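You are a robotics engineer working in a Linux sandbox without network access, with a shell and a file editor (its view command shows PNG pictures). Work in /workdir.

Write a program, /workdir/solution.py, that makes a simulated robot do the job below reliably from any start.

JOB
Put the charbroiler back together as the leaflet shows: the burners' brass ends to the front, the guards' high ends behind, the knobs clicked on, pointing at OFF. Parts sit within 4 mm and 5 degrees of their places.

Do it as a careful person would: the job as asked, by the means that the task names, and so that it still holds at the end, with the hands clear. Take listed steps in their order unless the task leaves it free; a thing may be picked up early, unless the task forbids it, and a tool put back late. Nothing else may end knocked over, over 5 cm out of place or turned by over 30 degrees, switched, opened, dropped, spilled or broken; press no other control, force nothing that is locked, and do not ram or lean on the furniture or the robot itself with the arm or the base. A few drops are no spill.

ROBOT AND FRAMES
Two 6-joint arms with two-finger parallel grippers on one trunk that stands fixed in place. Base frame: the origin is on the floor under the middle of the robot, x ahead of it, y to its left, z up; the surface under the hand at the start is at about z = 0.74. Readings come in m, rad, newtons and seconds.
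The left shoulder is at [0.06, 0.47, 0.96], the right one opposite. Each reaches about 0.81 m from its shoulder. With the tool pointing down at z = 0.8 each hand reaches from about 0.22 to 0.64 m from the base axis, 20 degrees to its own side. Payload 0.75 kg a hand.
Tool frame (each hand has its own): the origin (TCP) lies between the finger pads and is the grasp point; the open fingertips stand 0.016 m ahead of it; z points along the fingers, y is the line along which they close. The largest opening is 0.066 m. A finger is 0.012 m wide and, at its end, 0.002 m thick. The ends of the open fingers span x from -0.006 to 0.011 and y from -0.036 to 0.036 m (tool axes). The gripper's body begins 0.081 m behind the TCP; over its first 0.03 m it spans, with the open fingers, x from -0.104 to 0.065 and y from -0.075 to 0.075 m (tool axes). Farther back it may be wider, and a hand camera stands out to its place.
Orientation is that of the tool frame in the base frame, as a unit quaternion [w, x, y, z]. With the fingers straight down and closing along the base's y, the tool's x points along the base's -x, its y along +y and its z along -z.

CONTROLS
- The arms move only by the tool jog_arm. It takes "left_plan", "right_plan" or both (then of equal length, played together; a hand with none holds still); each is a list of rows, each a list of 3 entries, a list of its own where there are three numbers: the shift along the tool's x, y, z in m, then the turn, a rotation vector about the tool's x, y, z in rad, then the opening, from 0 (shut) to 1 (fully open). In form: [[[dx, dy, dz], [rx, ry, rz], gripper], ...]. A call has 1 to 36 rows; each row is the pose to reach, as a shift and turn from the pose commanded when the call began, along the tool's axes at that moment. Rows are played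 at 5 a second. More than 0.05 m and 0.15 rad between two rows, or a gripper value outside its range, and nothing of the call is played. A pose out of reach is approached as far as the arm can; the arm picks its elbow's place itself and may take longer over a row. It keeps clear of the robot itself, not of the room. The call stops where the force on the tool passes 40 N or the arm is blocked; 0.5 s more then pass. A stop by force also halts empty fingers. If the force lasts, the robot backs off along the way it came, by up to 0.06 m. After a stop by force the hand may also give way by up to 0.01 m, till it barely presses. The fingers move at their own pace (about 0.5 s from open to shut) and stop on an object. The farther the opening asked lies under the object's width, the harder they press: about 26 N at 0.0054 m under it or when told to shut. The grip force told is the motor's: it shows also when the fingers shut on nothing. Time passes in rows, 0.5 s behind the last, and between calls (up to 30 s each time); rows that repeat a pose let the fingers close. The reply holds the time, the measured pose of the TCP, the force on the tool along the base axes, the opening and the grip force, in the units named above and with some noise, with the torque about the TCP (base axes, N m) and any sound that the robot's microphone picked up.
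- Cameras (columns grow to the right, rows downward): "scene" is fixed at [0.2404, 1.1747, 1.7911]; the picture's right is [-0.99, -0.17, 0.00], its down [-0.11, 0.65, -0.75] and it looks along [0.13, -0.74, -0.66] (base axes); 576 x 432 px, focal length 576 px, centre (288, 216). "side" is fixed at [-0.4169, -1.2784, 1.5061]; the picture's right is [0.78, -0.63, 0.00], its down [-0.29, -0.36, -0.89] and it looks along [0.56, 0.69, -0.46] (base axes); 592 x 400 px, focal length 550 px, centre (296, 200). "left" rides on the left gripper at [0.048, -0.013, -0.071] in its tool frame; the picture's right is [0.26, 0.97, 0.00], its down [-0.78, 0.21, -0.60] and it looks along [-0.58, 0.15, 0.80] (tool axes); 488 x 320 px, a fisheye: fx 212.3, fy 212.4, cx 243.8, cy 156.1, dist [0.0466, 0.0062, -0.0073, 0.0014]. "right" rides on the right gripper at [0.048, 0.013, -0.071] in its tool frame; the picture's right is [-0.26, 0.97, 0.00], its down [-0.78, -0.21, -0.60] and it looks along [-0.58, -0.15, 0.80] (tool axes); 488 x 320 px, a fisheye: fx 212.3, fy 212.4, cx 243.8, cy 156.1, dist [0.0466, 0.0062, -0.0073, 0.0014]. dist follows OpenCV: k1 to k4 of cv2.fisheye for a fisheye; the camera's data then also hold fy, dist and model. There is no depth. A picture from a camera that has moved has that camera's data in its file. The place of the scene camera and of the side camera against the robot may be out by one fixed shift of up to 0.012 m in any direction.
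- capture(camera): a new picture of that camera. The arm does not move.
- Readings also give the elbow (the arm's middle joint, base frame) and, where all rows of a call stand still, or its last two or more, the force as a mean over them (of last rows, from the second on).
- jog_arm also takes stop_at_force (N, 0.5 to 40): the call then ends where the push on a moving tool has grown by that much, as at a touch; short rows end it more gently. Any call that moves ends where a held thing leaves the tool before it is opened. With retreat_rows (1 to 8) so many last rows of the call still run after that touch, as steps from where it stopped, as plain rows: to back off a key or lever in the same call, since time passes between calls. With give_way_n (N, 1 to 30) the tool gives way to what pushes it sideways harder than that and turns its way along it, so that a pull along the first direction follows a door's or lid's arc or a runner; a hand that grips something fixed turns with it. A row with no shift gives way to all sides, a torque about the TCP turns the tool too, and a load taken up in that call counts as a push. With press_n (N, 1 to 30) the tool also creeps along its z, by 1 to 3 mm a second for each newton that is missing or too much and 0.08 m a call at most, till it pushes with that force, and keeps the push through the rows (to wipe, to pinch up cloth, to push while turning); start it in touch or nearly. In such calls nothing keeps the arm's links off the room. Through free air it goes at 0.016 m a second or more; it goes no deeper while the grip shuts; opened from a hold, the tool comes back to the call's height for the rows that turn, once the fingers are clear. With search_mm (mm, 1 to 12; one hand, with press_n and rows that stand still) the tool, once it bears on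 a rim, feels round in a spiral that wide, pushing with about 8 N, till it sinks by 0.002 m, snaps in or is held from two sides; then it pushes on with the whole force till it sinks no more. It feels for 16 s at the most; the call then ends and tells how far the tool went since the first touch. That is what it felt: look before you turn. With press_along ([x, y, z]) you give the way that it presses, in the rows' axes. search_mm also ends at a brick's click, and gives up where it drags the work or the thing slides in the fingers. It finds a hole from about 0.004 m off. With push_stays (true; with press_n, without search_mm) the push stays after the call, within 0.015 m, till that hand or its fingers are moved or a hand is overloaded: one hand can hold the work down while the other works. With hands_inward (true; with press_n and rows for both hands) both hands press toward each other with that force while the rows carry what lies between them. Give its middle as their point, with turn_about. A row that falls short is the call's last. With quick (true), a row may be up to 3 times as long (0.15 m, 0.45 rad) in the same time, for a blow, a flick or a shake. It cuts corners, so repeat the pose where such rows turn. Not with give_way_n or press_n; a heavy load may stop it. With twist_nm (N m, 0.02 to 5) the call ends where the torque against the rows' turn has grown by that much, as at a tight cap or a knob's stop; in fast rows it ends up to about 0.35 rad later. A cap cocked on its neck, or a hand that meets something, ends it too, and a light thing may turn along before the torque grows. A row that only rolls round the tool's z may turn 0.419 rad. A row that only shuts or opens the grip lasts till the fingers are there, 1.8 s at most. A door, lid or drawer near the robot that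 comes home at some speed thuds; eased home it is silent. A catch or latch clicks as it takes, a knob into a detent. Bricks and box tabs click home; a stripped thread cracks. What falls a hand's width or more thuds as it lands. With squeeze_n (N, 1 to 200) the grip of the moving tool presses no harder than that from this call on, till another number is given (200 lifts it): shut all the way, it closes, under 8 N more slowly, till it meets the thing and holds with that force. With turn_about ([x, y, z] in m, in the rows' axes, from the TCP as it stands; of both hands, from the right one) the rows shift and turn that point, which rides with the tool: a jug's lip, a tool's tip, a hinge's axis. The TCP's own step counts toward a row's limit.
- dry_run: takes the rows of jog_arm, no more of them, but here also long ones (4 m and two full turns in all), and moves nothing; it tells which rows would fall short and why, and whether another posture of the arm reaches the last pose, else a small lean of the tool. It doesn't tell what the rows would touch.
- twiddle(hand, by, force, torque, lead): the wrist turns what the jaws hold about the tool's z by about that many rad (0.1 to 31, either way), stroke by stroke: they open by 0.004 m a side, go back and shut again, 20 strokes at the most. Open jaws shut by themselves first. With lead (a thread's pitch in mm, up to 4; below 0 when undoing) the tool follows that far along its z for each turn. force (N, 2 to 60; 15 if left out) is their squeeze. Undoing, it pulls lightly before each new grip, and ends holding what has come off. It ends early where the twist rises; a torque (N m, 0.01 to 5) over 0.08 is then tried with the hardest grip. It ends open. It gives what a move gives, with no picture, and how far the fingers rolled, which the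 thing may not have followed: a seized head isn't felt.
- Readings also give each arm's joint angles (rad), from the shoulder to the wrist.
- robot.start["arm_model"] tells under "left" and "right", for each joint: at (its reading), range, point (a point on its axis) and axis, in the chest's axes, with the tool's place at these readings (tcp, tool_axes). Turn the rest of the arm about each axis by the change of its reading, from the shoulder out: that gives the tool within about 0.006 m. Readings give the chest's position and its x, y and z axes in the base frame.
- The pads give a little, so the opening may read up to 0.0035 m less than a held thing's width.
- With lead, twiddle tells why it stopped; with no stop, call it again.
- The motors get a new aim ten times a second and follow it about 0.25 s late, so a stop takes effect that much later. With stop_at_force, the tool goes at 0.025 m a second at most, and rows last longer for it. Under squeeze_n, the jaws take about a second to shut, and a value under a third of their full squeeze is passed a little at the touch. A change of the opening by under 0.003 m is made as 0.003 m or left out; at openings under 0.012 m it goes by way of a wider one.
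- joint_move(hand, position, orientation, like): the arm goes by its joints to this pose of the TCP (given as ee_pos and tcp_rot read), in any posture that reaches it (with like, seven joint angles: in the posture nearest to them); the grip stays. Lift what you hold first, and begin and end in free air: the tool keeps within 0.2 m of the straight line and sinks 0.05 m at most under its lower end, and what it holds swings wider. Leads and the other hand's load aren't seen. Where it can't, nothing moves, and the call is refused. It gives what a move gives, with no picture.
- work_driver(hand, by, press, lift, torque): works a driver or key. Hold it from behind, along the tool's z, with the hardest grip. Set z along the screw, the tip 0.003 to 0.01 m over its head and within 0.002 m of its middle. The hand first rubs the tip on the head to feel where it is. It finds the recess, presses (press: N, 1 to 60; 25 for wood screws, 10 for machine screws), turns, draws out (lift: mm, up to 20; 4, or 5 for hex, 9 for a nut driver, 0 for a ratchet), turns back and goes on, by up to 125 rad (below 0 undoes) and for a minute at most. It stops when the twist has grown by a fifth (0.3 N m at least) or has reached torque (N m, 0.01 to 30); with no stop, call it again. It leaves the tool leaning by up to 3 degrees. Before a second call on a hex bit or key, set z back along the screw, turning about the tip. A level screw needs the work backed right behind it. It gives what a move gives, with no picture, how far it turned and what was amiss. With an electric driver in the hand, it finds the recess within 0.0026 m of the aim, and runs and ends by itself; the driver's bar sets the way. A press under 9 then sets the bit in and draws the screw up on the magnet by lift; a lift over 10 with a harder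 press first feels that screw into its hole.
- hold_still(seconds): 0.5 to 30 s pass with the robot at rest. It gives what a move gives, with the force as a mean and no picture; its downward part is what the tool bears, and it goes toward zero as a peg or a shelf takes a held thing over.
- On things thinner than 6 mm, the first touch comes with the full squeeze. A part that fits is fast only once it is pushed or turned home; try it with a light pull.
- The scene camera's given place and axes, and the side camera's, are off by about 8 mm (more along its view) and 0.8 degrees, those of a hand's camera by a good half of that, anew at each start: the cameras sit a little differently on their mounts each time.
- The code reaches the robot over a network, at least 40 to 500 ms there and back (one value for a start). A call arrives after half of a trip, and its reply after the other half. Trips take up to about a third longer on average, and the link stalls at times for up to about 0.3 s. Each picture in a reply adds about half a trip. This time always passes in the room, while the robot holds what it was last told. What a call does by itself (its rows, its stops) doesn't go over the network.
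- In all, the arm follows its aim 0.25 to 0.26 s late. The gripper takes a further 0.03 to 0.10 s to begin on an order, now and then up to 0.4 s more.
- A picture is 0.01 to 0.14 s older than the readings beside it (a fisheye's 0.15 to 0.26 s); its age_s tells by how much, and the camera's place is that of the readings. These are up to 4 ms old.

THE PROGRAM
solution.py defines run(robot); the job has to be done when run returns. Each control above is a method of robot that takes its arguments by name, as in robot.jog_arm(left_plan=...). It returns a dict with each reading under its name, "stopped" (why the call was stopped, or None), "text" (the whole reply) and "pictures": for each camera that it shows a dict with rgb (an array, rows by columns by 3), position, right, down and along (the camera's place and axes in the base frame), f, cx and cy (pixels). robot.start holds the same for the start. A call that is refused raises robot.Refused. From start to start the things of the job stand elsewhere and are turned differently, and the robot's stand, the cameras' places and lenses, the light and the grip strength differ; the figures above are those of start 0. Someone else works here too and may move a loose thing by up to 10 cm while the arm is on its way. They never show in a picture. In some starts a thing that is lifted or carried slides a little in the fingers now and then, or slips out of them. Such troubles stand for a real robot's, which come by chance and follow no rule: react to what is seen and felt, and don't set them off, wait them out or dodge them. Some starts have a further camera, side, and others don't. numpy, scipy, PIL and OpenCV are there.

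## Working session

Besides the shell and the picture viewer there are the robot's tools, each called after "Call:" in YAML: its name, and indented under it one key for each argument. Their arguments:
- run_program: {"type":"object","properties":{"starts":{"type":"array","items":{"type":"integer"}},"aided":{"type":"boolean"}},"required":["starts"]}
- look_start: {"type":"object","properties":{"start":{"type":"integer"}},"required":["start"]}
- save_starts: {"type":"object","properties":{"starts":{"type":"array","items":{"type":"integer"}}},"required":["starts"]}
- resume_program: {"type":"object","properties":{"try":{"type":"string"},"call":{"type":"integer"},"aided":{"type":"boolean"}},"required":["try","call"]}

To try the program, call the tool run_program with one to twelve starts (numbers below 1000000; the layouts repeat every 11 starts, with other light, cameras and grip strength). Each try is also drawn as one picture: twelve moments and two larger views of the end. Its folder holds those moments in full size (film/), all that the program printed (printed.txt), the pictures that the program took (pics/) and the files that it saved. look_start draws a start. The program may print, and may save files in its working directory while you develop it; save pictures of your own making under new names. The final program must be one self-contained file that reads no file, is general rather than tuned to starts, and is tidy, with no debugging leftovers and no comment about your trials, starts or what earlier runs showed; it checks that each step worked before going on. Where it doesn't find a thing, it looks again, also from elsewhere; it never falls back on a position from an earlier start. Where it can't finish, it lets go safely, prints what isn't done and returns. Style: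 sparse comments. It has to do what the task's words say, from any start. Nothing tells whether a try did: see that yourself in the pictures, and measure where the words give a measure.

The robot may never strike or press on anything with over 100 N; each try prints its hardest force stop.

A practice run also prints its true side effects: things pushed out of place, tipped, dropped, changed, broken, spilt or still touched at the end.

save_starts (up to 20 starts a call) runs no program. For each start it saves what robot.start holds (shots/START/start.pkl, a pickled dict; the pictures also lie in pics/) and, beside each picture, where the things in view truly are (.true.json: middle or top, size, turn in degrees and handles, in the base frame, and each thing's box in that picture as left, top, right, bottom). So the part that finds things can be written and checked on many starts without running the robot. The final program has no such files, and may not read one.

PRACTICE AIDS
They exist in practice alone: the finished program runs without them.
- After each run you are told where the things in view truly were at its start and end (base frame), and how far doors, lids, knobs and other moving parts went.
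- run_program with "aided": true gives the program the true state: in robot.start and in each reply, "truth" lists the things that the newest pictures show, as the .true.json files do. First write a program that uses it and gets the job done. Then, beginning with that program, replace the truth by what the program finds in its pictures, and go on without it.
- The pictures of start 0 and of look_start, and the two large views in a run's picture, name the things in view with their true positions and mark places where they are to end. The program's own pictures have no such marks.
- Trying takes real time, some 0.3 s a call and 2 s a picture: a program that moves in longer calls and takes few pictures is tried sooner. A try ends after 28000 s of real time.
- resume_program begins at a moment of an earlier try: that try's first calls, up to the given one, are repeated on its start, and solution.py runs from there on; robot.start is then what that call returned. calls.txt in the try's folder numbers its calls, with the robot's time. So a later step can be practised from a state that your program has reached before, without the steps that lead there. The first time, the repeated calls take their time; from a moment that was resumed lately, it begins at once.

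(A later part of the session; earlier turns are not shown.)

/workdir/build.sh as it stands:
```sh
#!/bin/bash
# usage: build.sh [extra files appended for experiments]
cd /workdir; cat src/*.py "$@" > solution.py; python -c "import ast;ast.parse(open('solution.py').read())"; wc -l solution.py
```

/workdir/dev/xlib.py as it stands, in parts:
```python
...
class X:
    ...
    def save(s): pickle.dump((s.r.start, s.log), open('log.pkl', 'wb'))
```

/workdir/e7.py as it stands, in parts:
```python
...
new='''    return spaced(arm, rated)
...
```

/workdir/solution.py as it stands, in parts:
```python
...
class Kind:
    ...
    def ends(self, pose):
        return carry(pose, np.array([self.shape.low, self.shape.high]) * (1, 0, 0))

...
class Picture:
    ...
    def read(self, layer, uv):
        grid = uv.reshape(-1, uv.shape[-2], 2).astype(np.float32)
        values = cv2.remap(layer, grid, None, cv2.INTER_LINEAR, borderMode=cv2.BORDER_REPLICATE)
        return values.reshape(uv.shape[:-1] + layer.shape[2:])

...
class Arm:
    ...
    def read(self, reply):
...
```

```bash
cd /workdir && ./build.sh && python -c "
import ast,sys
s=open('solution.py').read()
ast.parse(s); print(len(s.splitlines()),'lines')
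" && diff <(cat sol_055.py) solution.py | head -200; python -m pyflakes solution.py 2>/dev/null | head; grep -n "open(\|imwrite\|truth\|pickle" solution.py | head
```

```text
2596 solution.py
2596 lines
1213a1214,1221
>     def way_clear(self, part):
>         """The shift along the table that frees a part from under the body's edge; None if it is free."""
>         P = part.points()
>         if not part.on_table() or BODY.distance(carry(inv(self.body), P + 12 * MM * UP)).min() > 2 * MM:
>             return None
>         shifts = [rz(angle * DEG)[:, 0] * length * MM for length in (10, 18, 26, 34) for angle in range(0, 360, 30)]
>         return max(shifts, key=lambda shift: min(self.gap(P + shift + h * MM * UP, part, 9 * MM) for h in (2, 12)))
> 
1861a1870,1881
>     def lifts(self, start):
>         """Where to draw the end up to, with the hand's lean there and the spots to stand the other end on:
>         close by, or else beyond the firebox's wall."""
>         top, arm = start + (self.LENGTH + 25 * MM) * UP, self.stance.arm
>         yield top, 0, top[:2] + list(itertools.product((-0.07, 0, 0.07), repeat=2))
>         feet = np.array(list(itertools.product((0.3, 0.38, 0.46, 0.54), (0.24, 0.32, 0.4, 0.48)))) * (1, np.sign(arm.shoulder[1]))
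>         for pull, lean in itertools.product((0, 0.06, 0.12, 0.18), (0, 20, -20, 40, -40)):
>             yield np.r_[start[:2] + pull * unit((arm.shoulder - start)[:2]), TABLE + 0.19 + self.LENGTH], lean, feet
> 
>     def hand(self, point, yaw, lean):
>         return frame(point, rz(yaw) @ ry(-lean * DEG) @ rz(self.facing) @ DOWN) @ inv(PADS)
> 
1863,1870c1883,1895
<         heading = yaw_of(self.part.pose) + np.pi * (self.stance.grasp[0, 3] < 0)
<         facing = np.pi * (pads[:3, 1] @ rz(heading)[:, 1] < 0)
<         hand = lambda point, yaw, lean: frame(point, rz(yaw) @ ry(-lean * DEG) @ rz(facing) @ DOWN) @ inv(PADS)
<         top = pads[:3, 3] + (self.LENGTH + 25 * MM) * UP
<         way = untwist(inv(pads) @ hand(top, heading, 0) @ PADS)
<         rise = [pads @ twist(way * np.repeat((share, share ** 2), 3)) @ inv(PADS) for share in (0.06, 0.25, 0.5, 0.75, 1)]
<         if not self.clear(np.array(rise)):
<             return
---
>         heading, start, tried = yaw_of(self.part.pose) + np.pi * (self.stance.grasp[0, 3] < 0), pads[:3, 3], 0
>         self.facing = np.pi * (pads[:3, 1] @ rz(heading)[:, 1] < 0)
>         for top, lean, feet in self.lifts(start):
>             turn = untwist(inv(pads) @ self.hand(top, heading, lean) @ PADS)[3:]
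>             rise = [frame(start + (top - start) * share ** np.array([2.5, 2.5, 1]), pads[:3, :3] @ rot(turn * share ** (1 if lean else 2)))
>                     @ inv(PADS) for share in (0.06, 0.25, 0.5, 0.75, 1)]
>             if self.clear(np.array(rise)):
>                 self.lay_down(rise, np.r_[top, heading, lean], feet)
>                 tried += 1
>             if self.tools or tried > 1:
>                 return
> 
>     def lay_down(self, rise, hanging, feet):
1872,1873c1897,1899
<         for x, y, turn, last in itertools.product(*[(-0.07, 0, 0.07)] * 2, range(-180, 180, 30), (32, 8)):
<             foot = flat(top[0] + x, top[1] + y, heading + turn * DEG, TABLE)
---
>         for (x, y), turn, last in itertools.product(feet, range(-180, 180, 30), (32, 8)):
>             foot, distance = flat(x, y, hanging[3] + turn * DEG, TABLE), norm(hanging[:2] - (x, y))
>             way = np.linspace(hanging, (x, y, hanging[2], hanging[3] + turn * DEG, 32), int(distance / 0.1) + 2)[1:]
1875,1876c1901,1902
<             points, leans = [np.r_[foot[:2, 3], top[2]], *arc], np.interp(range(8), (4, 7), (32, last))
<             tools = np.array(rise + [hand(point, yaw_of(foot), lean) for point, lean in zip(points, leans)])
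---
>             tools = np.array(rise + [self.hand(stop[:3], *stop[3:]) for stop in way]
>                              + [self.hand(point, yaw_of(foot), lean) for point, lean in zip(arc, np.interp(range(7), (3, 6), (32, last)))])
1878c1904
<             cost = strain(postures[len(rise):]).max() + np.abs(np.diff(postures, axis=0)).max() + 10 * np.hypot(x, y)
---
>             cost = strain(postures[len(rise):]).max() + np.abs(np.diff(postures, axis=0)).max() + 10 * distance
2205a2232,2236
>         shift = self.bench.way_clear(part)
>         if shift is not None:
>             gripped, part.rested = shifted(gripped, shift), shifted(part.rested, shift)
>             part.home = part.rested
>             arm.creep(gripped, upright=0.5, tolerance=3 * MM, touching=True)
```

Call:
run_program:
  starts: [133,134,135,136,137,138,139,140,141,142]

```text
start 133: the program ran to its end; ended at 1985 s after 928 calls; force stops 0; side effects: none; picture: runs/056_start133/film.png
truly, at the start (base frame, m): tube burner middle [0.245, 0.263, 0.752], turned 27.0 degrees; flame radiant middle [0.474, 0.268, 0.753], turned -2.0 degrees; tube burner middle [0.343, 0.282, 0.752], turned -4.0 degrees; flame radiant middle [0.598, 0.252, 0.753], turned -4.0 degrees; tube burner middle [0.412, 0.251, 0.752], turned -1.0 degrees; flame radiant middle [0.678, 0.281, 0.753], turned 0.0 degrees; cast iron grate middle [0.263, -0.385, 0.752], turned 16.0 degrees; cast iron grate middle [0.374, -0.42, 0.752], turned -1.0 degrees; cast iron grate middle [0.467, -0.388, 0.752], turned 8.0 degrees; cast iron grate middle [0.573, -0.449, 0.752], turned 4.0 degrees; cast iron grate middle [0.698, -0.442, 0.752], turned 14.0 degrees; splash guard middle [0.441, 0.417, 0.781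], turned -91.0 degrees; splash guard middle [0.367, 0.533, 0.781], turned -91.0 degrees; grease trough middle [0.626, -0.686, 0.76], turned -145.0 degrees; gas knob middle [0.267, -0.552, 0.755], turned -175.0 degrees; gas knob middle [0.35, -0.628, 0.755], turned -92.0 degrees
truly, at the end (base frame, m): tube burner middle [0.519, -0.07, 0.802], turned -90.0 degrees; flame radiant middle [0.521, -0.169, 0.835], turned -90.0 degrees; flame radiant middle [0.519, 0.03, 0.835], turned 90.0 degrees; flame radiant middle [0.52, -0.07, 0.835], turned -90.0 degrees; cast iron grate middle [0.521, -0.191, 0.868], turned 90.0 degrees; cast iron grate middle [0.521, 0.05, 0.868], turned 90.0 degrees; cast iron grate middle [0.521, -0.131, 0.868], turned 90.0 degrees; cast iron grate middle [0.52, -0.009, 0.868], turned 90.0 degrees; cast iron grate middle [0.521, -0.07, 0.868], turned 90.0 degrees; splash guard middle [0.521, 0.089, 0.927], turned -90.0 degrees; splash guard middle [0.521, -0.229, 0.927], turned -90.0 degrees; grease trough middle [0.354, -0.069, 0.82], turned -90.0 degrees; gas knob middle [0.288, 0.03, 0.836], turned -90.0 degrees; gas knob middle [0.288, -0.17, 0.836], turned -90.0 degrees; gas knob middle [0.288, -0.07, 0.836], turned -91.0 degrees
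a burner slipped out of the fingers
a trough slipped out of the fingers
all parts are in place

start 134: the program ran to its end; ended at 2374 s after 1000 calls; force stops 0; side effects: none; picture: runs/056_start134/film.png
truly, at the start (base frame, m): tube burner middle [0.272, 0.256, 0.752], turned 3.0 degrees; flame radiant middle [0.53, 0.305, 0.753], turned 0.0 degrees; tube burner middle [0.367, 0.326, 0.752], turned 20.0 degrees; flame radiant middle [0.615, 0.333, 0.753], turned 5.0 degrees; tube burner middle [0.46, 0.319, 0.752], turned 3.0 degrees; flame radiant middle [0.692, 0.31, 0.753], turned 0.0 degrees; cast iron grate middle [0.33, -0.361, 0.752], turned 2.0 degrees; cast iron grate middle [0.431, -0.349, 0.752], turned -5.0 degrees; cast iron grate middle [0.529, -0.345, 0.752], turned 1.0 degrees; cast iron grate middle [0.628, -0.352, 0.752], turned -5.0 degrees; cast iron grate middle [0.762, -0.427, 0.752], turned 26.0 degrees; splash guard middle [0.468, 0.497, 0.781], turned -85.0 degrees; splash guard middle [0.473, 0.629, 0.781], turned 111.0 degrees; grease trough middle [0.663, -0.637, 0.76], turned -1.0 degrees; gas knob middle [0.323, -0.551, 0.755], turned -104.0 degrees; gas knob middle [0.456, -0.526, 0.755], turned -109.0 degrees
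truly, at the end (base frame, m): flame radiant middle [0.57, 0.08, 0.835], turned 90.0 degrees; tube burner middle [0.569, -0.119, 0.802], turned -90.0 degrees; flame radiant middle [0.57, -0.119, 0.835], turned -90.0 degrees; tube burner middle [0.57, -0.021, 0.802], turned -90.0 degrees; flame radiant middle [0.57, -0.022, 0.835], turned -90.0 degrees; cast iron grate middle [0.571, -0.142, 0.868], turned 90.0 degrees; cast iron grate middle [0.571, 0.101, 0.868], turned 90.0 degrees; cast iron grate middle [0.571, -0.081, 0.868], turned -90.0 degrees; cast iron grate middle [0.57, 0.038, 0.868], turned 90.0 degrees; cast iron grate middle [0.572, -0.02, 0.868], turned 90.0 degrees; splash guard middle [0.571, -0.179, 0.927], turned -90.0 degrees; splash guard middle [0.572, 0.139, 0.927], turned -90.0 degrees; grease trough middle [0.404, -0.019, 0.82], turned 90.0 degrees; gas knob middle [0.338, -0.12, 0.836], turned -89.0 degrees; gas knob middle [0.338, 0.08, 0.836], turned -90.0 degrees; gas knob middle [0.338, -0.02, 0.836], turned -89.0 degrees
a radiant is not where it was seen
the right arm was stopped
the right arm was stopped
the right arm was stopped
the right arm was stopped
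all parts are in place

start 135: the program ran to its end; ended at 1970 s after 903 calls; force stops 0; side effects: none; picture: runs/056_start135/film.png
truly, at the start (base frame, m): tube burner middle [0.25, 0.279, 0.752], turned 4.0 degrees; flame radiant middle [0.479, 0.31, 0.753], turned -4.0 degrees; tube burner middle [0.338, 0.29, 0.752], turned 7.0 degrees; flame radiant middle [0.562, 0.313, 0.753], turned 3.0 degrees; tube burner middle [0.4, 0.328, 0.752], turned -5.0 degrees; flame radiant middle [0.7, 0.314, 0.753], turned -170.0 degrees; cast iron grate middle [0.245, -0.357, 0.752], turned 9.0 degrees; cast iron grate middle [0.381, -0.367, 0.752], turned 5.0 degrees; cast iron grate middle [0.475, -0.338, 0.752], turned 1.0 degrees; cast iron grate middle [0.586, -0.339, 0.752], turned -2.0 degrees; cast iron grate middle [0.75, -0.237, 0.752], turned -178.0 degrees; splash guard middle [0.456, 0.465, 0.781], turned -92.0 degrees; splash guard middle [0.404, 0.566, 0.781], turned -107.0 degrees; grease trough middle [0.67, -0.588, 0.76], turned -28.0 degrees; gas knob middle [0.287, -0.523, 0.755], turned 56.0 degrees; gas knob middle [0.362, -0.54, 0.755], turned -63.0 degrees
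truly, at the end (base frame, m): tube burner middle [0.519, -0.12, 0.802], turned -90.0 degrees; flame radiant middle [0.519, 0.079, 0.835], turned -90.0 degrees; tube burner middle [0.52, 0.081, 0.802], turned -90.0 degrees; flame radiant middle [0.521, -0.119, 0.835], turned -90.0 degrees; tube burner middle [0.519, -0.021, 0.802], turned -90.0 degrees; flame radiant middle [0.519, -0.019, 0.835], turned -90.0 degrees; cast iron grate middle [0.521, -0.141, 0.868], turned 90.0 degrees; cast iron grate middle [0.521, 0.099, 0.868], turned 90.0 degrees; cast iron grate middle [0.521, -0.08, 0.868], turned 90.0 degrees; cast iron grate middle [0.521, 0.039, 0.868], turned 90.0 degrees; cast iron grate middle [0.52, -0.02, 0.868], turned 90.0 degrees; splash guard middle [0.521, 0.139, 0.927], turned -90.0 degrees; splash guard middle [0.521, -0.179, 0.927], turned -90.0 degrees; grease trough middle [0.354, -0.019, 0.82], turned 90.0 degrees; gas knob middle [0.288, -0.02, 0.836], turned -90.0 degrees; gas knob middle [0.288, -0.12, 0.836], turned -91.0 degrees
the right arm was stopped
all parts are in place

start 136: the program ran to its end; ended at 2126 s after 1053 calls; force stops 1, the hardest at 40 N; side effects: none; picture: runs/056_start136/film.png
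truly, at the start (base frame, m): tube burner middle [0.266, 0.234, 0.752], turned -9.0 degrees; flame radiant middle [0.516, 0.248, 0.753], turned -2.0 degrees; tube burner middle [0.35, 0.264, 0.752], turned -10.0 degrees; flame radiant middle [0.609, 0.263, 0.753], turned -2.0 degrees; tube burner middle [0.435, 0.287, 0.752], turned 6.0 degrees; flame radiant middle [0.684, 0.277, 0.753], turned 3.0 degrees; cast iron grate middle [0.319, -0.397, 0.752], turned -14.0 degrees; cast iron grate middle [0.437, -0.408, 0.752], turned -5.0 degrees; cast iron grate middle [0.525, -0.411, 0.752], turned 0.0 degrees; cast iron grate middle [0.607, -0.384, 0.752], turned -3.0 degrees; cast iron grate middle [0.772, -0.473, 0.752], turned 153.0 degrees; splash guard middle [0.516, 0.425, 0.781], turned -93.0 degrees; splash guard middle [0.523, 0.554, 0.781], turned -98.0 degrees; grease trough middle [0.442, -0.672, 0.76], turned -166.0 degrees; gas knob middle [0.325, -0.561, 0.755], turned -91.0 degrees; gas knob middle [0.413, -0.587, 0.755], turned 176.0 degrees
truly, at the end (base frame, m): flame radiant middle [0.57, -0.169, 0.835], turned -90.0 degrees; tube burner middle [0.571, -0.171, 0.802], turned -90.0 degrees; flame radiant middle [0.569, 0.03, 0.835], turned 90.0 degrees; tube burner middle [0.569, -0.07, 0.802], turned -90.0 degrees; flame radiant middle [0.571, -0.07, 0.835], turned -90.0 degrees; cast iron grate middle [0.571, -0.191, 0.868], turned 90.0 degrees; cast iron grate middle [0.571, 0.051, 0.868], turned 90.0 degrees; cast iron grate middle [0.57, -0.131, 0.868], turned -90.0 degrees; cast iron grate middle [0.569, -0.008, 0.868], turned -90.0 degrees; cast iron grate middle [0.571, -0.07, 0.868], turned 90.0 degrees; splash guard middle [0.571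, -0.229, 0.927], turned -90.0 degrees; splash guard middle [0.571, 0.089, 0.927], turned -90.0 degrees; grease trough middle [0.405, -0.07, 0.82], turned -90.0 degrees; gas knob middle [0.338, -0.17, 0.836], turned -91.0 degrees; gas knob middle [0.338, 0.03, 0.836], turned -90.0 degrees; gas knob middle [0.338, -0.07, 0.836], turned -90.0 degrees
a burner is not where it was seen
a grate slipped out of the fingers
the right arm was stopped
the left arm was stopped
all parts are in place

start 137: the program ran to its end; ended at 1947 s after 893 calls; force stops 0; side effects: none; picture: runs/056_start137/film.png
truly, at the start (base frame, m): tube burner middle [0.264, 0.413, 0.752], turned 11.0 degrees; flame radiant middle [0.47, 0.36, 0.753], turned 0.0 degrees; tube burner middle [0.337, 0.391, 0.752], turned -1.0 degrees; flame radiant middle [0.563, 0.355, 0.753], turned -1.0 degrees; tube burner middle [0.39, 0.333, 0.752], turned 7.0 degrees; flame radiant middle [0.658, 0.344, 0.753], turned -2.0 degrees; cast iron grate middle [0.258, -0.324, 0.752], turned -14.0 degrees; cast iron grate middle [0.378, -0.315, 0.752], turned 4.0 degrees; cast iron grate middle [0.474, -0.302, 0.752], turned -1.0 degrees; cast iron grate middle [0.555, -0.303, 0.752], turned 3.0 degrees; cast iron grate middle [0.697, -0.304, 0.752], turned 21.0 degrees; splash guard middle [0.457, 0.551, 0.781], turned -103.0 degrees; splash guard middle [0.439, 0.67, 0.781], turned -100.0 degrees; grease trough middle [0.698, -0.546, 0.76], turned 89.0 degrees; gas knob middle [0.334, -0.548, 0.755], turned -69.0 degrees; gas knob middle [0.397, -0.505, 0.755], turned -80.0 degrees
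truly, at the end (base frame, m): flame radiant middle [0.519, 0.13, 0.835], turned -90.0 degrees; tube burner middle [0.519, 0.03, 0.802], turned -91.0 degrees; flame radiant middle [0.521, -0.069, 0.835], turned -90.0 degrees; tube burner middle [0.521, 0.129, 0.802], turned -90.0 degrees; flame radiant middle [0.52, 0.03, 0.835], turned 90.0 degrees; cast iron grate middle [0.521, -0.09, 0.868], turned 90.0 degrees; cast iron grate middle [0.521, 0.151, 0.868], turned 90.0 degrees; cast iron grate middle [0.521, -0.031, 0.868], turned -90.0 degrees; cast iron grate middle [0.52, 0.091, 0.868], turned 90.0 degrees; cast iron grate middle [0.521, 0.029, 0.868], turned 90.0 degrees; splash guard middle [0.521, 0.189, 0.927], turned -90.0 degrees; splash guard middle [0.521, -0.129, 0.927], turned -90.0 degrees; grease trough middle [0.354, 0.029, 0.82], turned 90.0 degrees; gas knob middle [0.288, 0.13, 0.836], turned -90.0 degrees; gas knob middle [0.288, -0.07, 0.836], turned -90.0 degrees; gas knob middle [0.288, 0.03, 0.836], turned -91.0 degrees
all parts are in place

start 138: the program ran to its end; ended at 1737 s after 892 calls; force stops 0; side effects: none; picture: runs/056_start138/film.png
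truly, at the start (base frame, m): tube burner middle [0.263, 0.283, 0.752], turned 171.0 degrees; flame radiant middle [0.473, 0.283, 0.753], turned -1.0 degrees; tube burner middle [0.343, 0.322, 0.752], turned -2.0 degrees; flame radiant middle [0.548, 0.3, 0.753], turned -2.0 degrees; tube burner middle [0.405, 0.297, 0.752], turned 6.0 degrees; flame radiant middle [0.652, 0.382, 0.753], turned 12.0 degrees; cast iron grate middle [0.236, -0.345, 0.752], turned -1.0 degrees; cast iron grate middle [0.36, -0.356, 0.752], turned 8.0 degrees; cast iron grate middle [0.472, -0.344, 0.752], turned -7.0 degrees; cast iron grate middle [0.699, -0.322, 0.752], turned 93.0 degrees; cast iron grate middle [0.697, -0.423, 0.752], turned 97.0 degrees; splash guard middle [0.418, 0.48, 0.781], turned -93.0 degrees; splash guard middle [0.426, 0.543, 0.781], turned -89.0 degrees; grease trough middle [0.609, -0.603, 0.76], turned -15.0 degrees; gas knob middle [0.244, -0.509, 0.755], turned -144.0 degrees; gas knob middle [0.38, -0.572, 0.755], turned 119.0 degrees
truly, at the end (base frame, m): tube burner middle [0.519, -0.019, 0.802], turned -90.0 degrees; flame radiant middle [0.519, 0.08, 0.835], turned -90.0 degrees; tube burner middle [0.52, 0.078, 0.802], turned -90.0 degrees; flame radiant middle [0.52, -0.119, 0.835], turned -90.0 degrees; tube burner middle [0.519, -0.12, 0.802], turned -91.0 degrees; flame radiant middle [0.519, -0.019, 0.835], turned 90.0 degrees; cast iron grate middle [0.52, -0.141, 0.868], turned 90.0 degrees; cast iron grate middle [0.52, 0.1, 0.868], turned 90.0 degrees; cast iron grate middle [0.521, -0.08, 0.868], turned 90.0 degrees; cast iron grate middle [0.52, -0.021, 0.868], turned 90.0 degrees; cast iron grate middle [0.521, 0.04,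 0.868], turned -90.0 degrees; splash guard middle [0.522, 0.139, 0.927], turned -90.0 degrees; splash guard middle [0.521, -0.179, 0.927], turned -90.0 degrees; grease trough middle [0.355, -0.021, 0.82], turned 89.0 degrees; gas knob middle [0.288, 0.08, 0.836], turned -90.0 degrees; gas knob middle [0.288, -0.02, 0.836], turned -90.0 degrees
a grate is not where it was seen
all parts are in place

start 139: the program ran to its end; ended at 1381 s after 573 calls; force stops 0; side effects: none; picture: runs/056_start139/film.png
truly, at the start (base frame, m): tube burner middle [0.243, 0.202, 0.752], turned -1.0 degrees; flame radiant middle [0.525, 0.209, 0.753], turned 3.0 degrees; tube burner middle [0.397, 0.243, 0.752], turned 0.0 degrees; flame radiant middle [0.611, 0.183, 0.753], turned 5.0 degrees; tube burner middle [0.448, 0.224, 0.752], turned -5.0 degrees; flame radiant middle [0.702, 0.22, 0.753], turned -1.0 degrees; cast iron grate middle [0.33, -0.451, 0.752], turned 11.0 degrees; cast iron grate middle [0.432, -0.432, 0.752], turned 2.0 degrees; cast iron grate middle [0.514, -0.468, 0.752], turned -2.0 degrees; cast iron grate middle [0.62, -0.445, 0.752], turned -4.0 degrees; cast iron grate middle [0.769, -0.457, 0.752], turned -9.0 degrees; splash guard middle [0.568, 0.373, 0.781], turned -84.0 degrees; splash guard middle [0.467, 0.457, 0.781], turned -85.0 degrees; grease trough middle [0.588, -0.708, 0.76], turned -94.0 degrees; gas knob middle [0.283, -0.617, 0.755], turned 109.0 degrees; gas knob middle [0.423, -0.627, 0.755], turned -123.0 degrees
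truly, at the end (base frame, m): tube burner middle [0.57, -0.12, 0.802], turned -90.0 degrees; flame radiant middle [0.57, -0.219, 0.835], turned -90.0 degrees; tube burner middle [0.57, -0.219, 0.802], turned -90.0 degrees; flame radiant middle [0.571, -0.021, 0.835], turned -90.0 degrees; tube burner middle [0.57, -0.022, 0.802], turned -90.0 degrees; flame radiant middle [0.569, -0.12, 0.835], turned -90.0 degrees; cast iron grate middle [0.571, -0.241, 0.868], turned 90.0 degrees; cast iron grate middle [0.564, -0.318, 0.767], turned 89.0 degrees; cast iron grate middle [0.514, -0.468, 0.752], turned -2.0 degrees; cast iron grate middle [0.62, -0.445, 0.752], turned -4.0 degrees; cast iron grate middle [0.769, -0.457, 0.752], turned -9.0 degrees; splash guard middle [0.568, 0.373, 0.781], turned -84.0 degrees; splash guard middle [0.467, 0.457, 0.781], turned -85.0 degrees; grease trough middle [0.588, -0.708, 0.76], turned -94.0 degrees; gas knob middle [0.283, -0.617, 0.755], turned 109.0 degrees; gas knob middle [0.423, -0.627, 0.755], turned -123.0 degrees
a burner slipped out of the fingers
the right arm was stopped
a grate slipped out of the fingers
no grate can be taken
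not done: grates, guards, troughs, knobs

start 140: the program ran to its end; ended at 2393 s after 1096 calls; force stops 0; side effects: none; picture: runs/056_start140/film.png
truly, at the start (base frame, m): tube burner middle [0.307, 0.322, 0.752], turned 2.0 degrees; flame radiant middle [0.522, 0.364, 0.753], turned -5.0 degrees; tube burner middle [0.387, 0.345, 0.752], turned -4.0 degrees; flame radiant middle [0.604, 0.335, 0.753], turned 3.0 degrees; tube burner middle [0.45, 0.371, 0.752], turned 3.0 degrees; flame radiant middle [0.699, 0.343, 0.753], turned 6.0 degrees; cast iron grate middle [0.281, -0.293, 0.752], turned 164.0 degrees; cast iron grate middle [0.414, -0.3, 0.752], turned -3.0 degrees; cast iron grate middle [0.511, -0.307, 0.752], turned -5.0 degrees; cast iron grate middle [0.641, -0.29, 0.752], turned -164.0 degrees; cast iron grate middle [0.769, -0.313, 0.752], turned 9.0 degrees; splash guard middle [0.528, 0.516, 0.781], turned -90.0 degrees; splash guard middle [0.544, 0.64, 0.781], turned -130.0 degrees; grease trough middle [0.654, -0.486, 0.76], turned 176.0 degrees; gas knob middle [0.364, -0.475, 0.755], turned -72.0 degrees; gas knob middle [0.494, -0.55, 0.755], turned -112.0 degrees
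truly, at the end (base frame, m): tube burner middle [0.569, -0.07, 0.802], turned -90.0 degrees; flame radiant middle [0.571, -0.07, 0.835], turned -90.0 degrees; tube burner middle [0.569, 0.13, 0.802], turned -89.0 degrees; flame radiant middle [0.569, 0.128, 0.835], turned 90.0 degrees; tube burner middle [0.57, 0.03, 0.802], turned -90.0 degrees; flame radiant middle [0.57, 0.03, 0.835], turned 90.0 degrees; cast iron grate middle [0.571, -0.091, 0.868], turned -90.0 degrees; cast iron grate middle [0.57, 0.149, 0.868], turned 90.0 degrees; cast iron grate middle [0.57, -0.03, 0.868], turned -90.0 degrees; cast iron grate middle [0.571, 0.09, 0.868], turned -90.0 degrees; cast iron grate middle [0.571, 0.029, 0.868], turned 90.0 degrees; splash guard middle [0.571, 0.189, 0.927], turned -90.0 degrees; splash guard middle [0.571, -0.129, 0.927], turned -90.0 degrees; grease trough middle [0.403, 0.03, 0.82], turned -90.0 degrees; gas knob middle [0.338, -0.07, 0.836], turned -90.0 degrees; gas knob middle [0.338, 0.03, 0.836], turned -90.0 degrees
a radiant is not where it was seen
all parts are in place

start 141: the program ran to its end; ended at 2034 s after 919 calls; force stops 0; side effects: none; picture: runs/056_start141/film.png
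truly, at the start (base frame, m): tube burner middle [0.259, 0.4, 0.752], turned 13.0 degrees; flame radiant middle [0.48, 0.339, 0.753], turned -1.0 degrees; tube burner middle [0.335, 0.333, 0.752], turned 2.0 degrees; flame radiant middle [0.555, 0.37, 0.753], turned -3.0 degrees; tube burner middle [0.4, 0.347, 0.752], turned -2.0 degrees; flame radiant middle [0.671, 0.358, 0.753], turned -3.0 degrees; cast iron grate middle [0.274, -0.329, 0.752], turned 1.0 degrees; cast iron grate middle [0.365, -0.306, 0.752], turned -5.0 degrees; cast iron grate middle [0.466, -0.286, 0.752], turned 4.0 degrees; cast iron grate middle [0.56, -0.31, 0.752], turned 0.0 degrees; cast iron grate middle [0.752, -0.357, 0.752], turned -87.0 degrees; splash guard middle [0.471, 0.527, 0.781], turned -91.0 degrees; splash guard middle [0.556, 0.594, 0.781], turned -81.0 degrees; grease trough middle [0.671, -0.553, 0.76], turned -131.0 degrees; gas knob middle [0.294, -0.531, 0.755], turned -43.0 degrees; gas knob middle [0.361, -0.515, 0.755], turned -108.0 degrees
truly, at the end (base frame, m): tube burner middle [0.521, 0.13, 0.802], turned -89.0 degrees; flame radiant middle [0.521, 0.129, 0.835], turned -90.0 degrees; tube burner middle [0.52, 0.031, 0.802], turned -90.0 degrees; flame radiant middle [0.52, -0.069, 0.835], turned -90.0 degrees; tube burner middle [0.519, -0.07, 0.802], turned -90.0 degrees; flame radiant middle [0.521, 0.031, 0.835], turned 90.0 degrees; cast iron grate middle [0.521, 0.092, 0.868], turned 90.0 degrees; cast iron grate middle [0.521, -0.09, 0.868], turned 90.0 degrees; cast iron grate middle [0.52, 0.151, 0.868], turned 90.0 degrees; cast iron grate middle [0.521, -0.03, 0.868], turned -91.0 degrees; cast iron grate middle [0.52, 0.03, 0.868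], turned 90.0 degrees; splash guard middle [0.521, 0.189, 0.927], turned -90.0 degrees; splash guard middle [0.521, -0.129, 0.927], turned -90.0 degrees; grease trough middle [0.356, 0.03, 0.82], turned -91.0 degrees; gas knob middle [0.288, 0.03, 0.836], turned -90.0 degrees; gas knob middle [0.288, 0.13, 0.836], turned -90.0 degrees
a burner slipped out of the fingers
a grate is not where it was seen
all parts are in place

start 142: the program ran to its end; ended at 2298 s after 1071 calls; force stops 0; side effects: none; picture: runs/056_start142/film.png
truly, at the start (base frame, m): tube burner middle [0.253, 0.328, 0.752], turned 21.0 degrees; flame radiant middle [0.476, 0.312, 0.753], turned -5.0 degrees; tube burner middle [0.33, 0.31, 0.752], turned 0.0 degrees; flame radiant middle [0.565, 0.293, 0.753], turned 4.0 degrees; tube burner middle [0.395, 0.317, 0.752], turned 9.0 degrees; flame radiant middle [0.661, 0.279, 0.753], turned 1.0 degrees; cast iron grate middle [0.231, -0.341, 0.752], turned 10.0 degrees; cast iron grate middle [0.361, -0.356, 0.752], turned 8.0 degrees; cast iron grate middle [0.483, -0.349, 0.752], turned -2.0 degrees; cast iron grate middle [0.56, -0.36, 0.752], turned 0.0 degrees; cast iron grate middle [0.745, -0.377, 0.752], turned 53.0 degrees; splash guard middle [0.384, 0.483, 0.781], turned -92.0 degrees; splash guard middle [0.501, 0.576, 0.781], turned -92.0 degrees; grease trough middle [0.528, -0.652, 0.76], turned -165.0 degrees; gas knob middle [0.297, -0.572, 0.755], turned -158.0 degrees; gas knob middle [0.384, -0.552, 0.755], turned -92.0 degrees
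truly, at the end (base frame, m): tube burner middle [0.519, 0.08, 0.802], turned -90.0 degrees; tube burner middle [0.52, -0.02, 0.802], turned -90.0 degrees; tube burner middle [0.521, -0.119, 0.802], turned -90.0 degrees; flame radiant middle [0.521, -0.02, 0.835], turned 90.0 degrees; cast iron grate middle [0.521, -0.14, 0.868], turned -90.0 degrees; cast iron grate middle [0.52, 0.101, 0.868], turned 90.0 degrees; cast iron grate middle [0.521, -0.081, 0.868], turned -90.0 degrees; cast iron grate middle [0.521, 0.04, 0.868], turned 90.0 degrees; cast iron grate middle [0.521, -0.021, 0.868], turned 90.0 degrees; splash guard middle [0.521, 0.139, 0.927], turned -90.0 degrees; splash guard middle [0.521, -0.179, 0.927], turned -90.0 degrees; grease trough middle [0.353, -0.022, 0.82], turned -90.0 degrees; gas knob middle [0.288, -0.02, 0.836], turned -90.0 degrees; gas knob middle [0.288, -0.12, 0.836], turned -91.0 degrees; gas knob middle [0.288, 0.08, 0.836], turned -90.0 degrees
a burner has swung in the fingers
the right arm was stopped
a knob has swung in the fingers
all parts are in place
```

```bash
cd /workdir && cp solution.py sol_056.py && ls runs/056_start139 runs/056_start139/film && cat runs/056_start139/printed.txt && tail -5 runs/056_start139/calls.txt && ls runs/056_start139/pics | tail -20
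```

```text
runs/056_start139:
calls.txt
film
film.png
pics
printed.txt
solution.py

runs/056_start139/film:
00_0s.png
01_37s.png
02_82s.png
03_148s.png
04_217s.png
05_334s.png
06_468s.png
07_651s.png
08_898s.png
09_1056s.png
10_1238s.png
11_1381s.png
a burner slipped out of the fingers
the right arm was stopped
a grate slipped out of the fingers
no grate can be taken
not done: grates, guards, troughs, knobs
569 1342.8 s jog_arm
570 1343.0 s capture
571 1348.0 s jog_arm
572 1348.2 s capture
573 1381.1 s jog_arm
608_right.json
608_right.png
610_right.json
610_right.png
612_right.json
612_right.png
614_right.json
614_right.png
616_right.json
616_right.png
618_right.json
618_right.png
620_right.json
620_right.png
622_right.json
622_right.png
624_right.json
624_right.png
626_right.json
626_right.png
```

View /workdir/runs/056_start139/film.png

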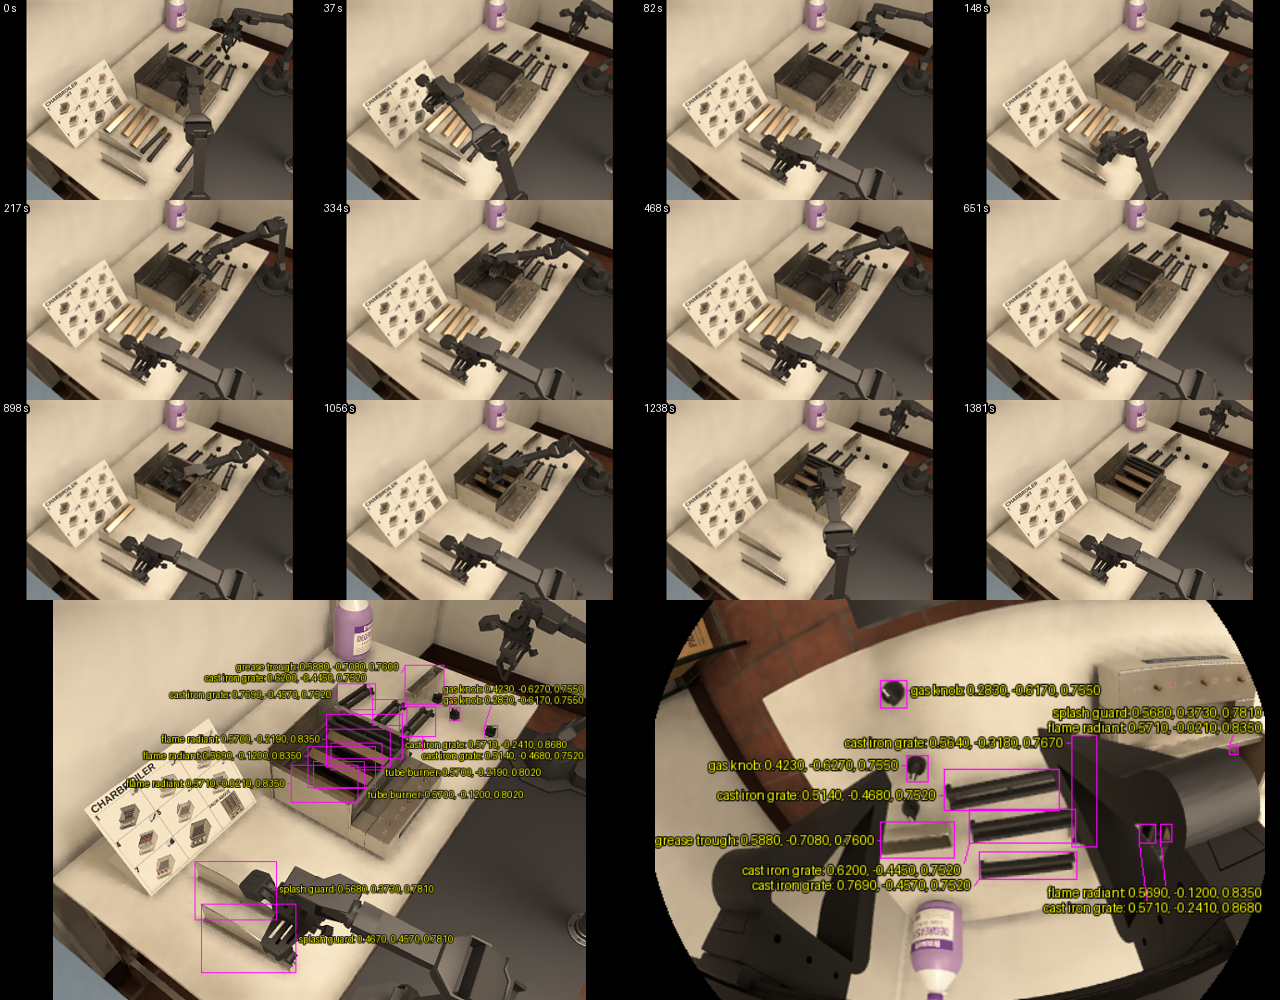

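View /workdir/runs/056_start142/film.png

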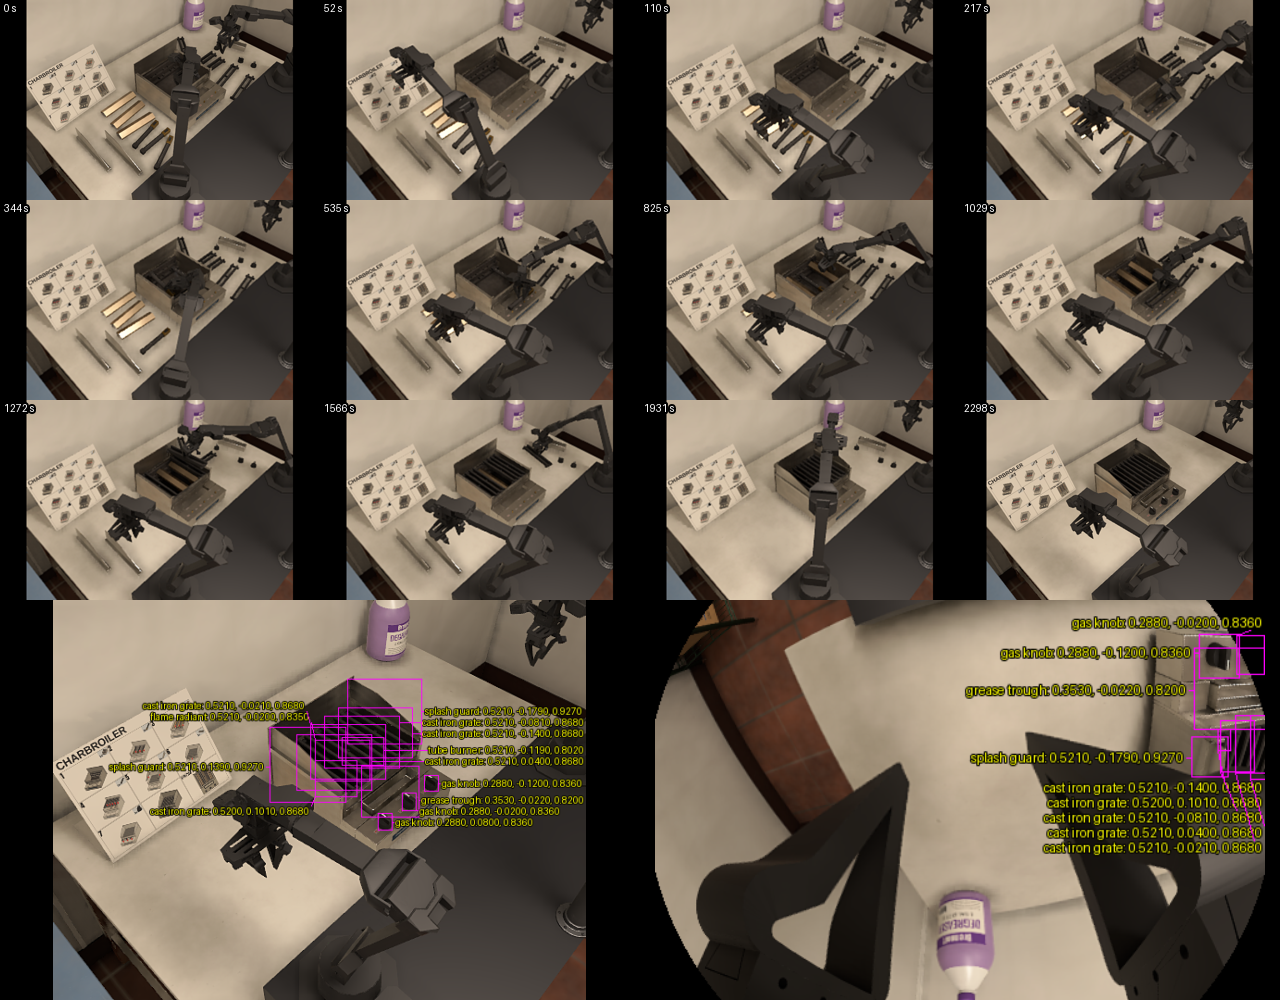

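```bash
cd /workdir && python - <<'E'
from PIL import Image
import glob
fs=sorted(glob.glob('runs/056_start139/pics/*_right.png'))[-20:]
W,H=488,320
im=Image.new('RGB',(W*4,H*5))
for i,f in enumerate(fs): im.paste(Image.open(f),((i%4)*W,(i//4)*H))
im.save('/tmp/m139.png'); print(fs)
im=Image.new('RGB',(3*640,3*520))
for i,s in enumerate([133,134,135,136,137,138,140,141,142]):
    f=sorted(glob.glob(f'runs/056_start{s}/film/*.png'))[-1]
    a=Image.open(f); print(a.size)
    w,h=a.size
    im.paste(a.crop((int(w*.3),int(h*.1),int(w*.85),int(h*.7))).resize((640,520),Image.LANCZOS),((i%3)*640,(i//3)*520))
im.save('/tmp/ends.png')
E
sed -n 520,573p runs/056_start139/calls.txt | tr '\n' ';'; grep -n "no .* can be taken\|can be taken" solution.py
```

```text
['runs/056_start139/pics/539_right.png', 'runs/056_start139/pics/548_right.png', 'runs/056_start139/pics/555_right.png', 'runs/056_start139/pics/557_right.png', 'runs/056_start139/pics/559_right.png', 'runs/056_start139/pics/561_right.png', 'runs/056_start139/pics/563_right.png', 'runs/056_start139/pics/565_right.png', 'runs/056_start139/pics/567_right.png', 'runs/056_start139/pics/606_right.png', 'runs/056_start139/pics/608_right.png', 'runs/056_start139/pics/610_right.png', 'runs/056_start139/pics/612_right.png', 'runs/056_start139/pics/614_right.png', 'runs/056_start139/pics/616_right.png', 'runs/056_start139/pics/618_right.png', 'runs/056_start139/pics/620_right.png', 'runs/056_start139/pics/622_right.png', 'runs/056_start139/pics/624_right.png', 'runs/056_start139/pics/626_right.png']
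(640, 400)
(640, 400)
(640, 400)
(640, 400)
(640, 400)
(640, 400)
(640, 400)
(640, 400)
(640, 400)
520 1242.8 s jog_arm;521 1243.1 s capture;522 1247.3 s jog_arm;523 1247.5 s capture;524 1251.4 s jog_arm;525 1251.7 s capture;526 1256.4 s jog_arm;527 1256.6 s capture;528 1258.9 s jog_arm;529 1259.2 s capture;530 1261.4 s jog_arm;531 1261.7 s capture;532 1264.5 s jog_arm;533 1264.7 s capture;534 1267.1 s jog_arm;535 1267.3 s capture;536 1271.3 s jog_arm;537 1271.6 s capture;538 1274.3 s jog_arm;539 1274.6 s capture;540 1277.8 s jog_arm;541 1278.1 s capture;542 1281.2 s jog_arm;543 1281.5 s capture;544 1287.1 s jog_arm;545 1287.4 s capture;546 1292.8 s jog_arm;547 1293.0 s capture;548 1297.9 s jog_arm;549 1298.2 s capture;550 1301.2 s jog_arm;551 1305.4 s jog_arm;552 1305.7 s capture;553 1309.2 s jog_arm;554 1309.5 s capture;555 1313.7 s jog_arm;556 1314.0 s capture;557 1316.5 s jog_arm;558 1316.7 s capture;559 1320.8 s jog_arm;560 1321.1 s capture;561 1324.2 s jog_arm;562 1324.4 s capture;563 1327.7 s jog_arm;564 1328.0 s capture;565 1331.2 s jog_arm;566 1331.4 s capture;567 1337.1 s jog_arm;568 1337.4 s capture;569 1342.8 s jog_arm;570 1343.0 s capture;571 1348.0 s jog_arm;572 1348.2 s capture;573 1381.1 s jog_arm;2199:        raise Stuck(f'no {kind.name} can be taken')
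```

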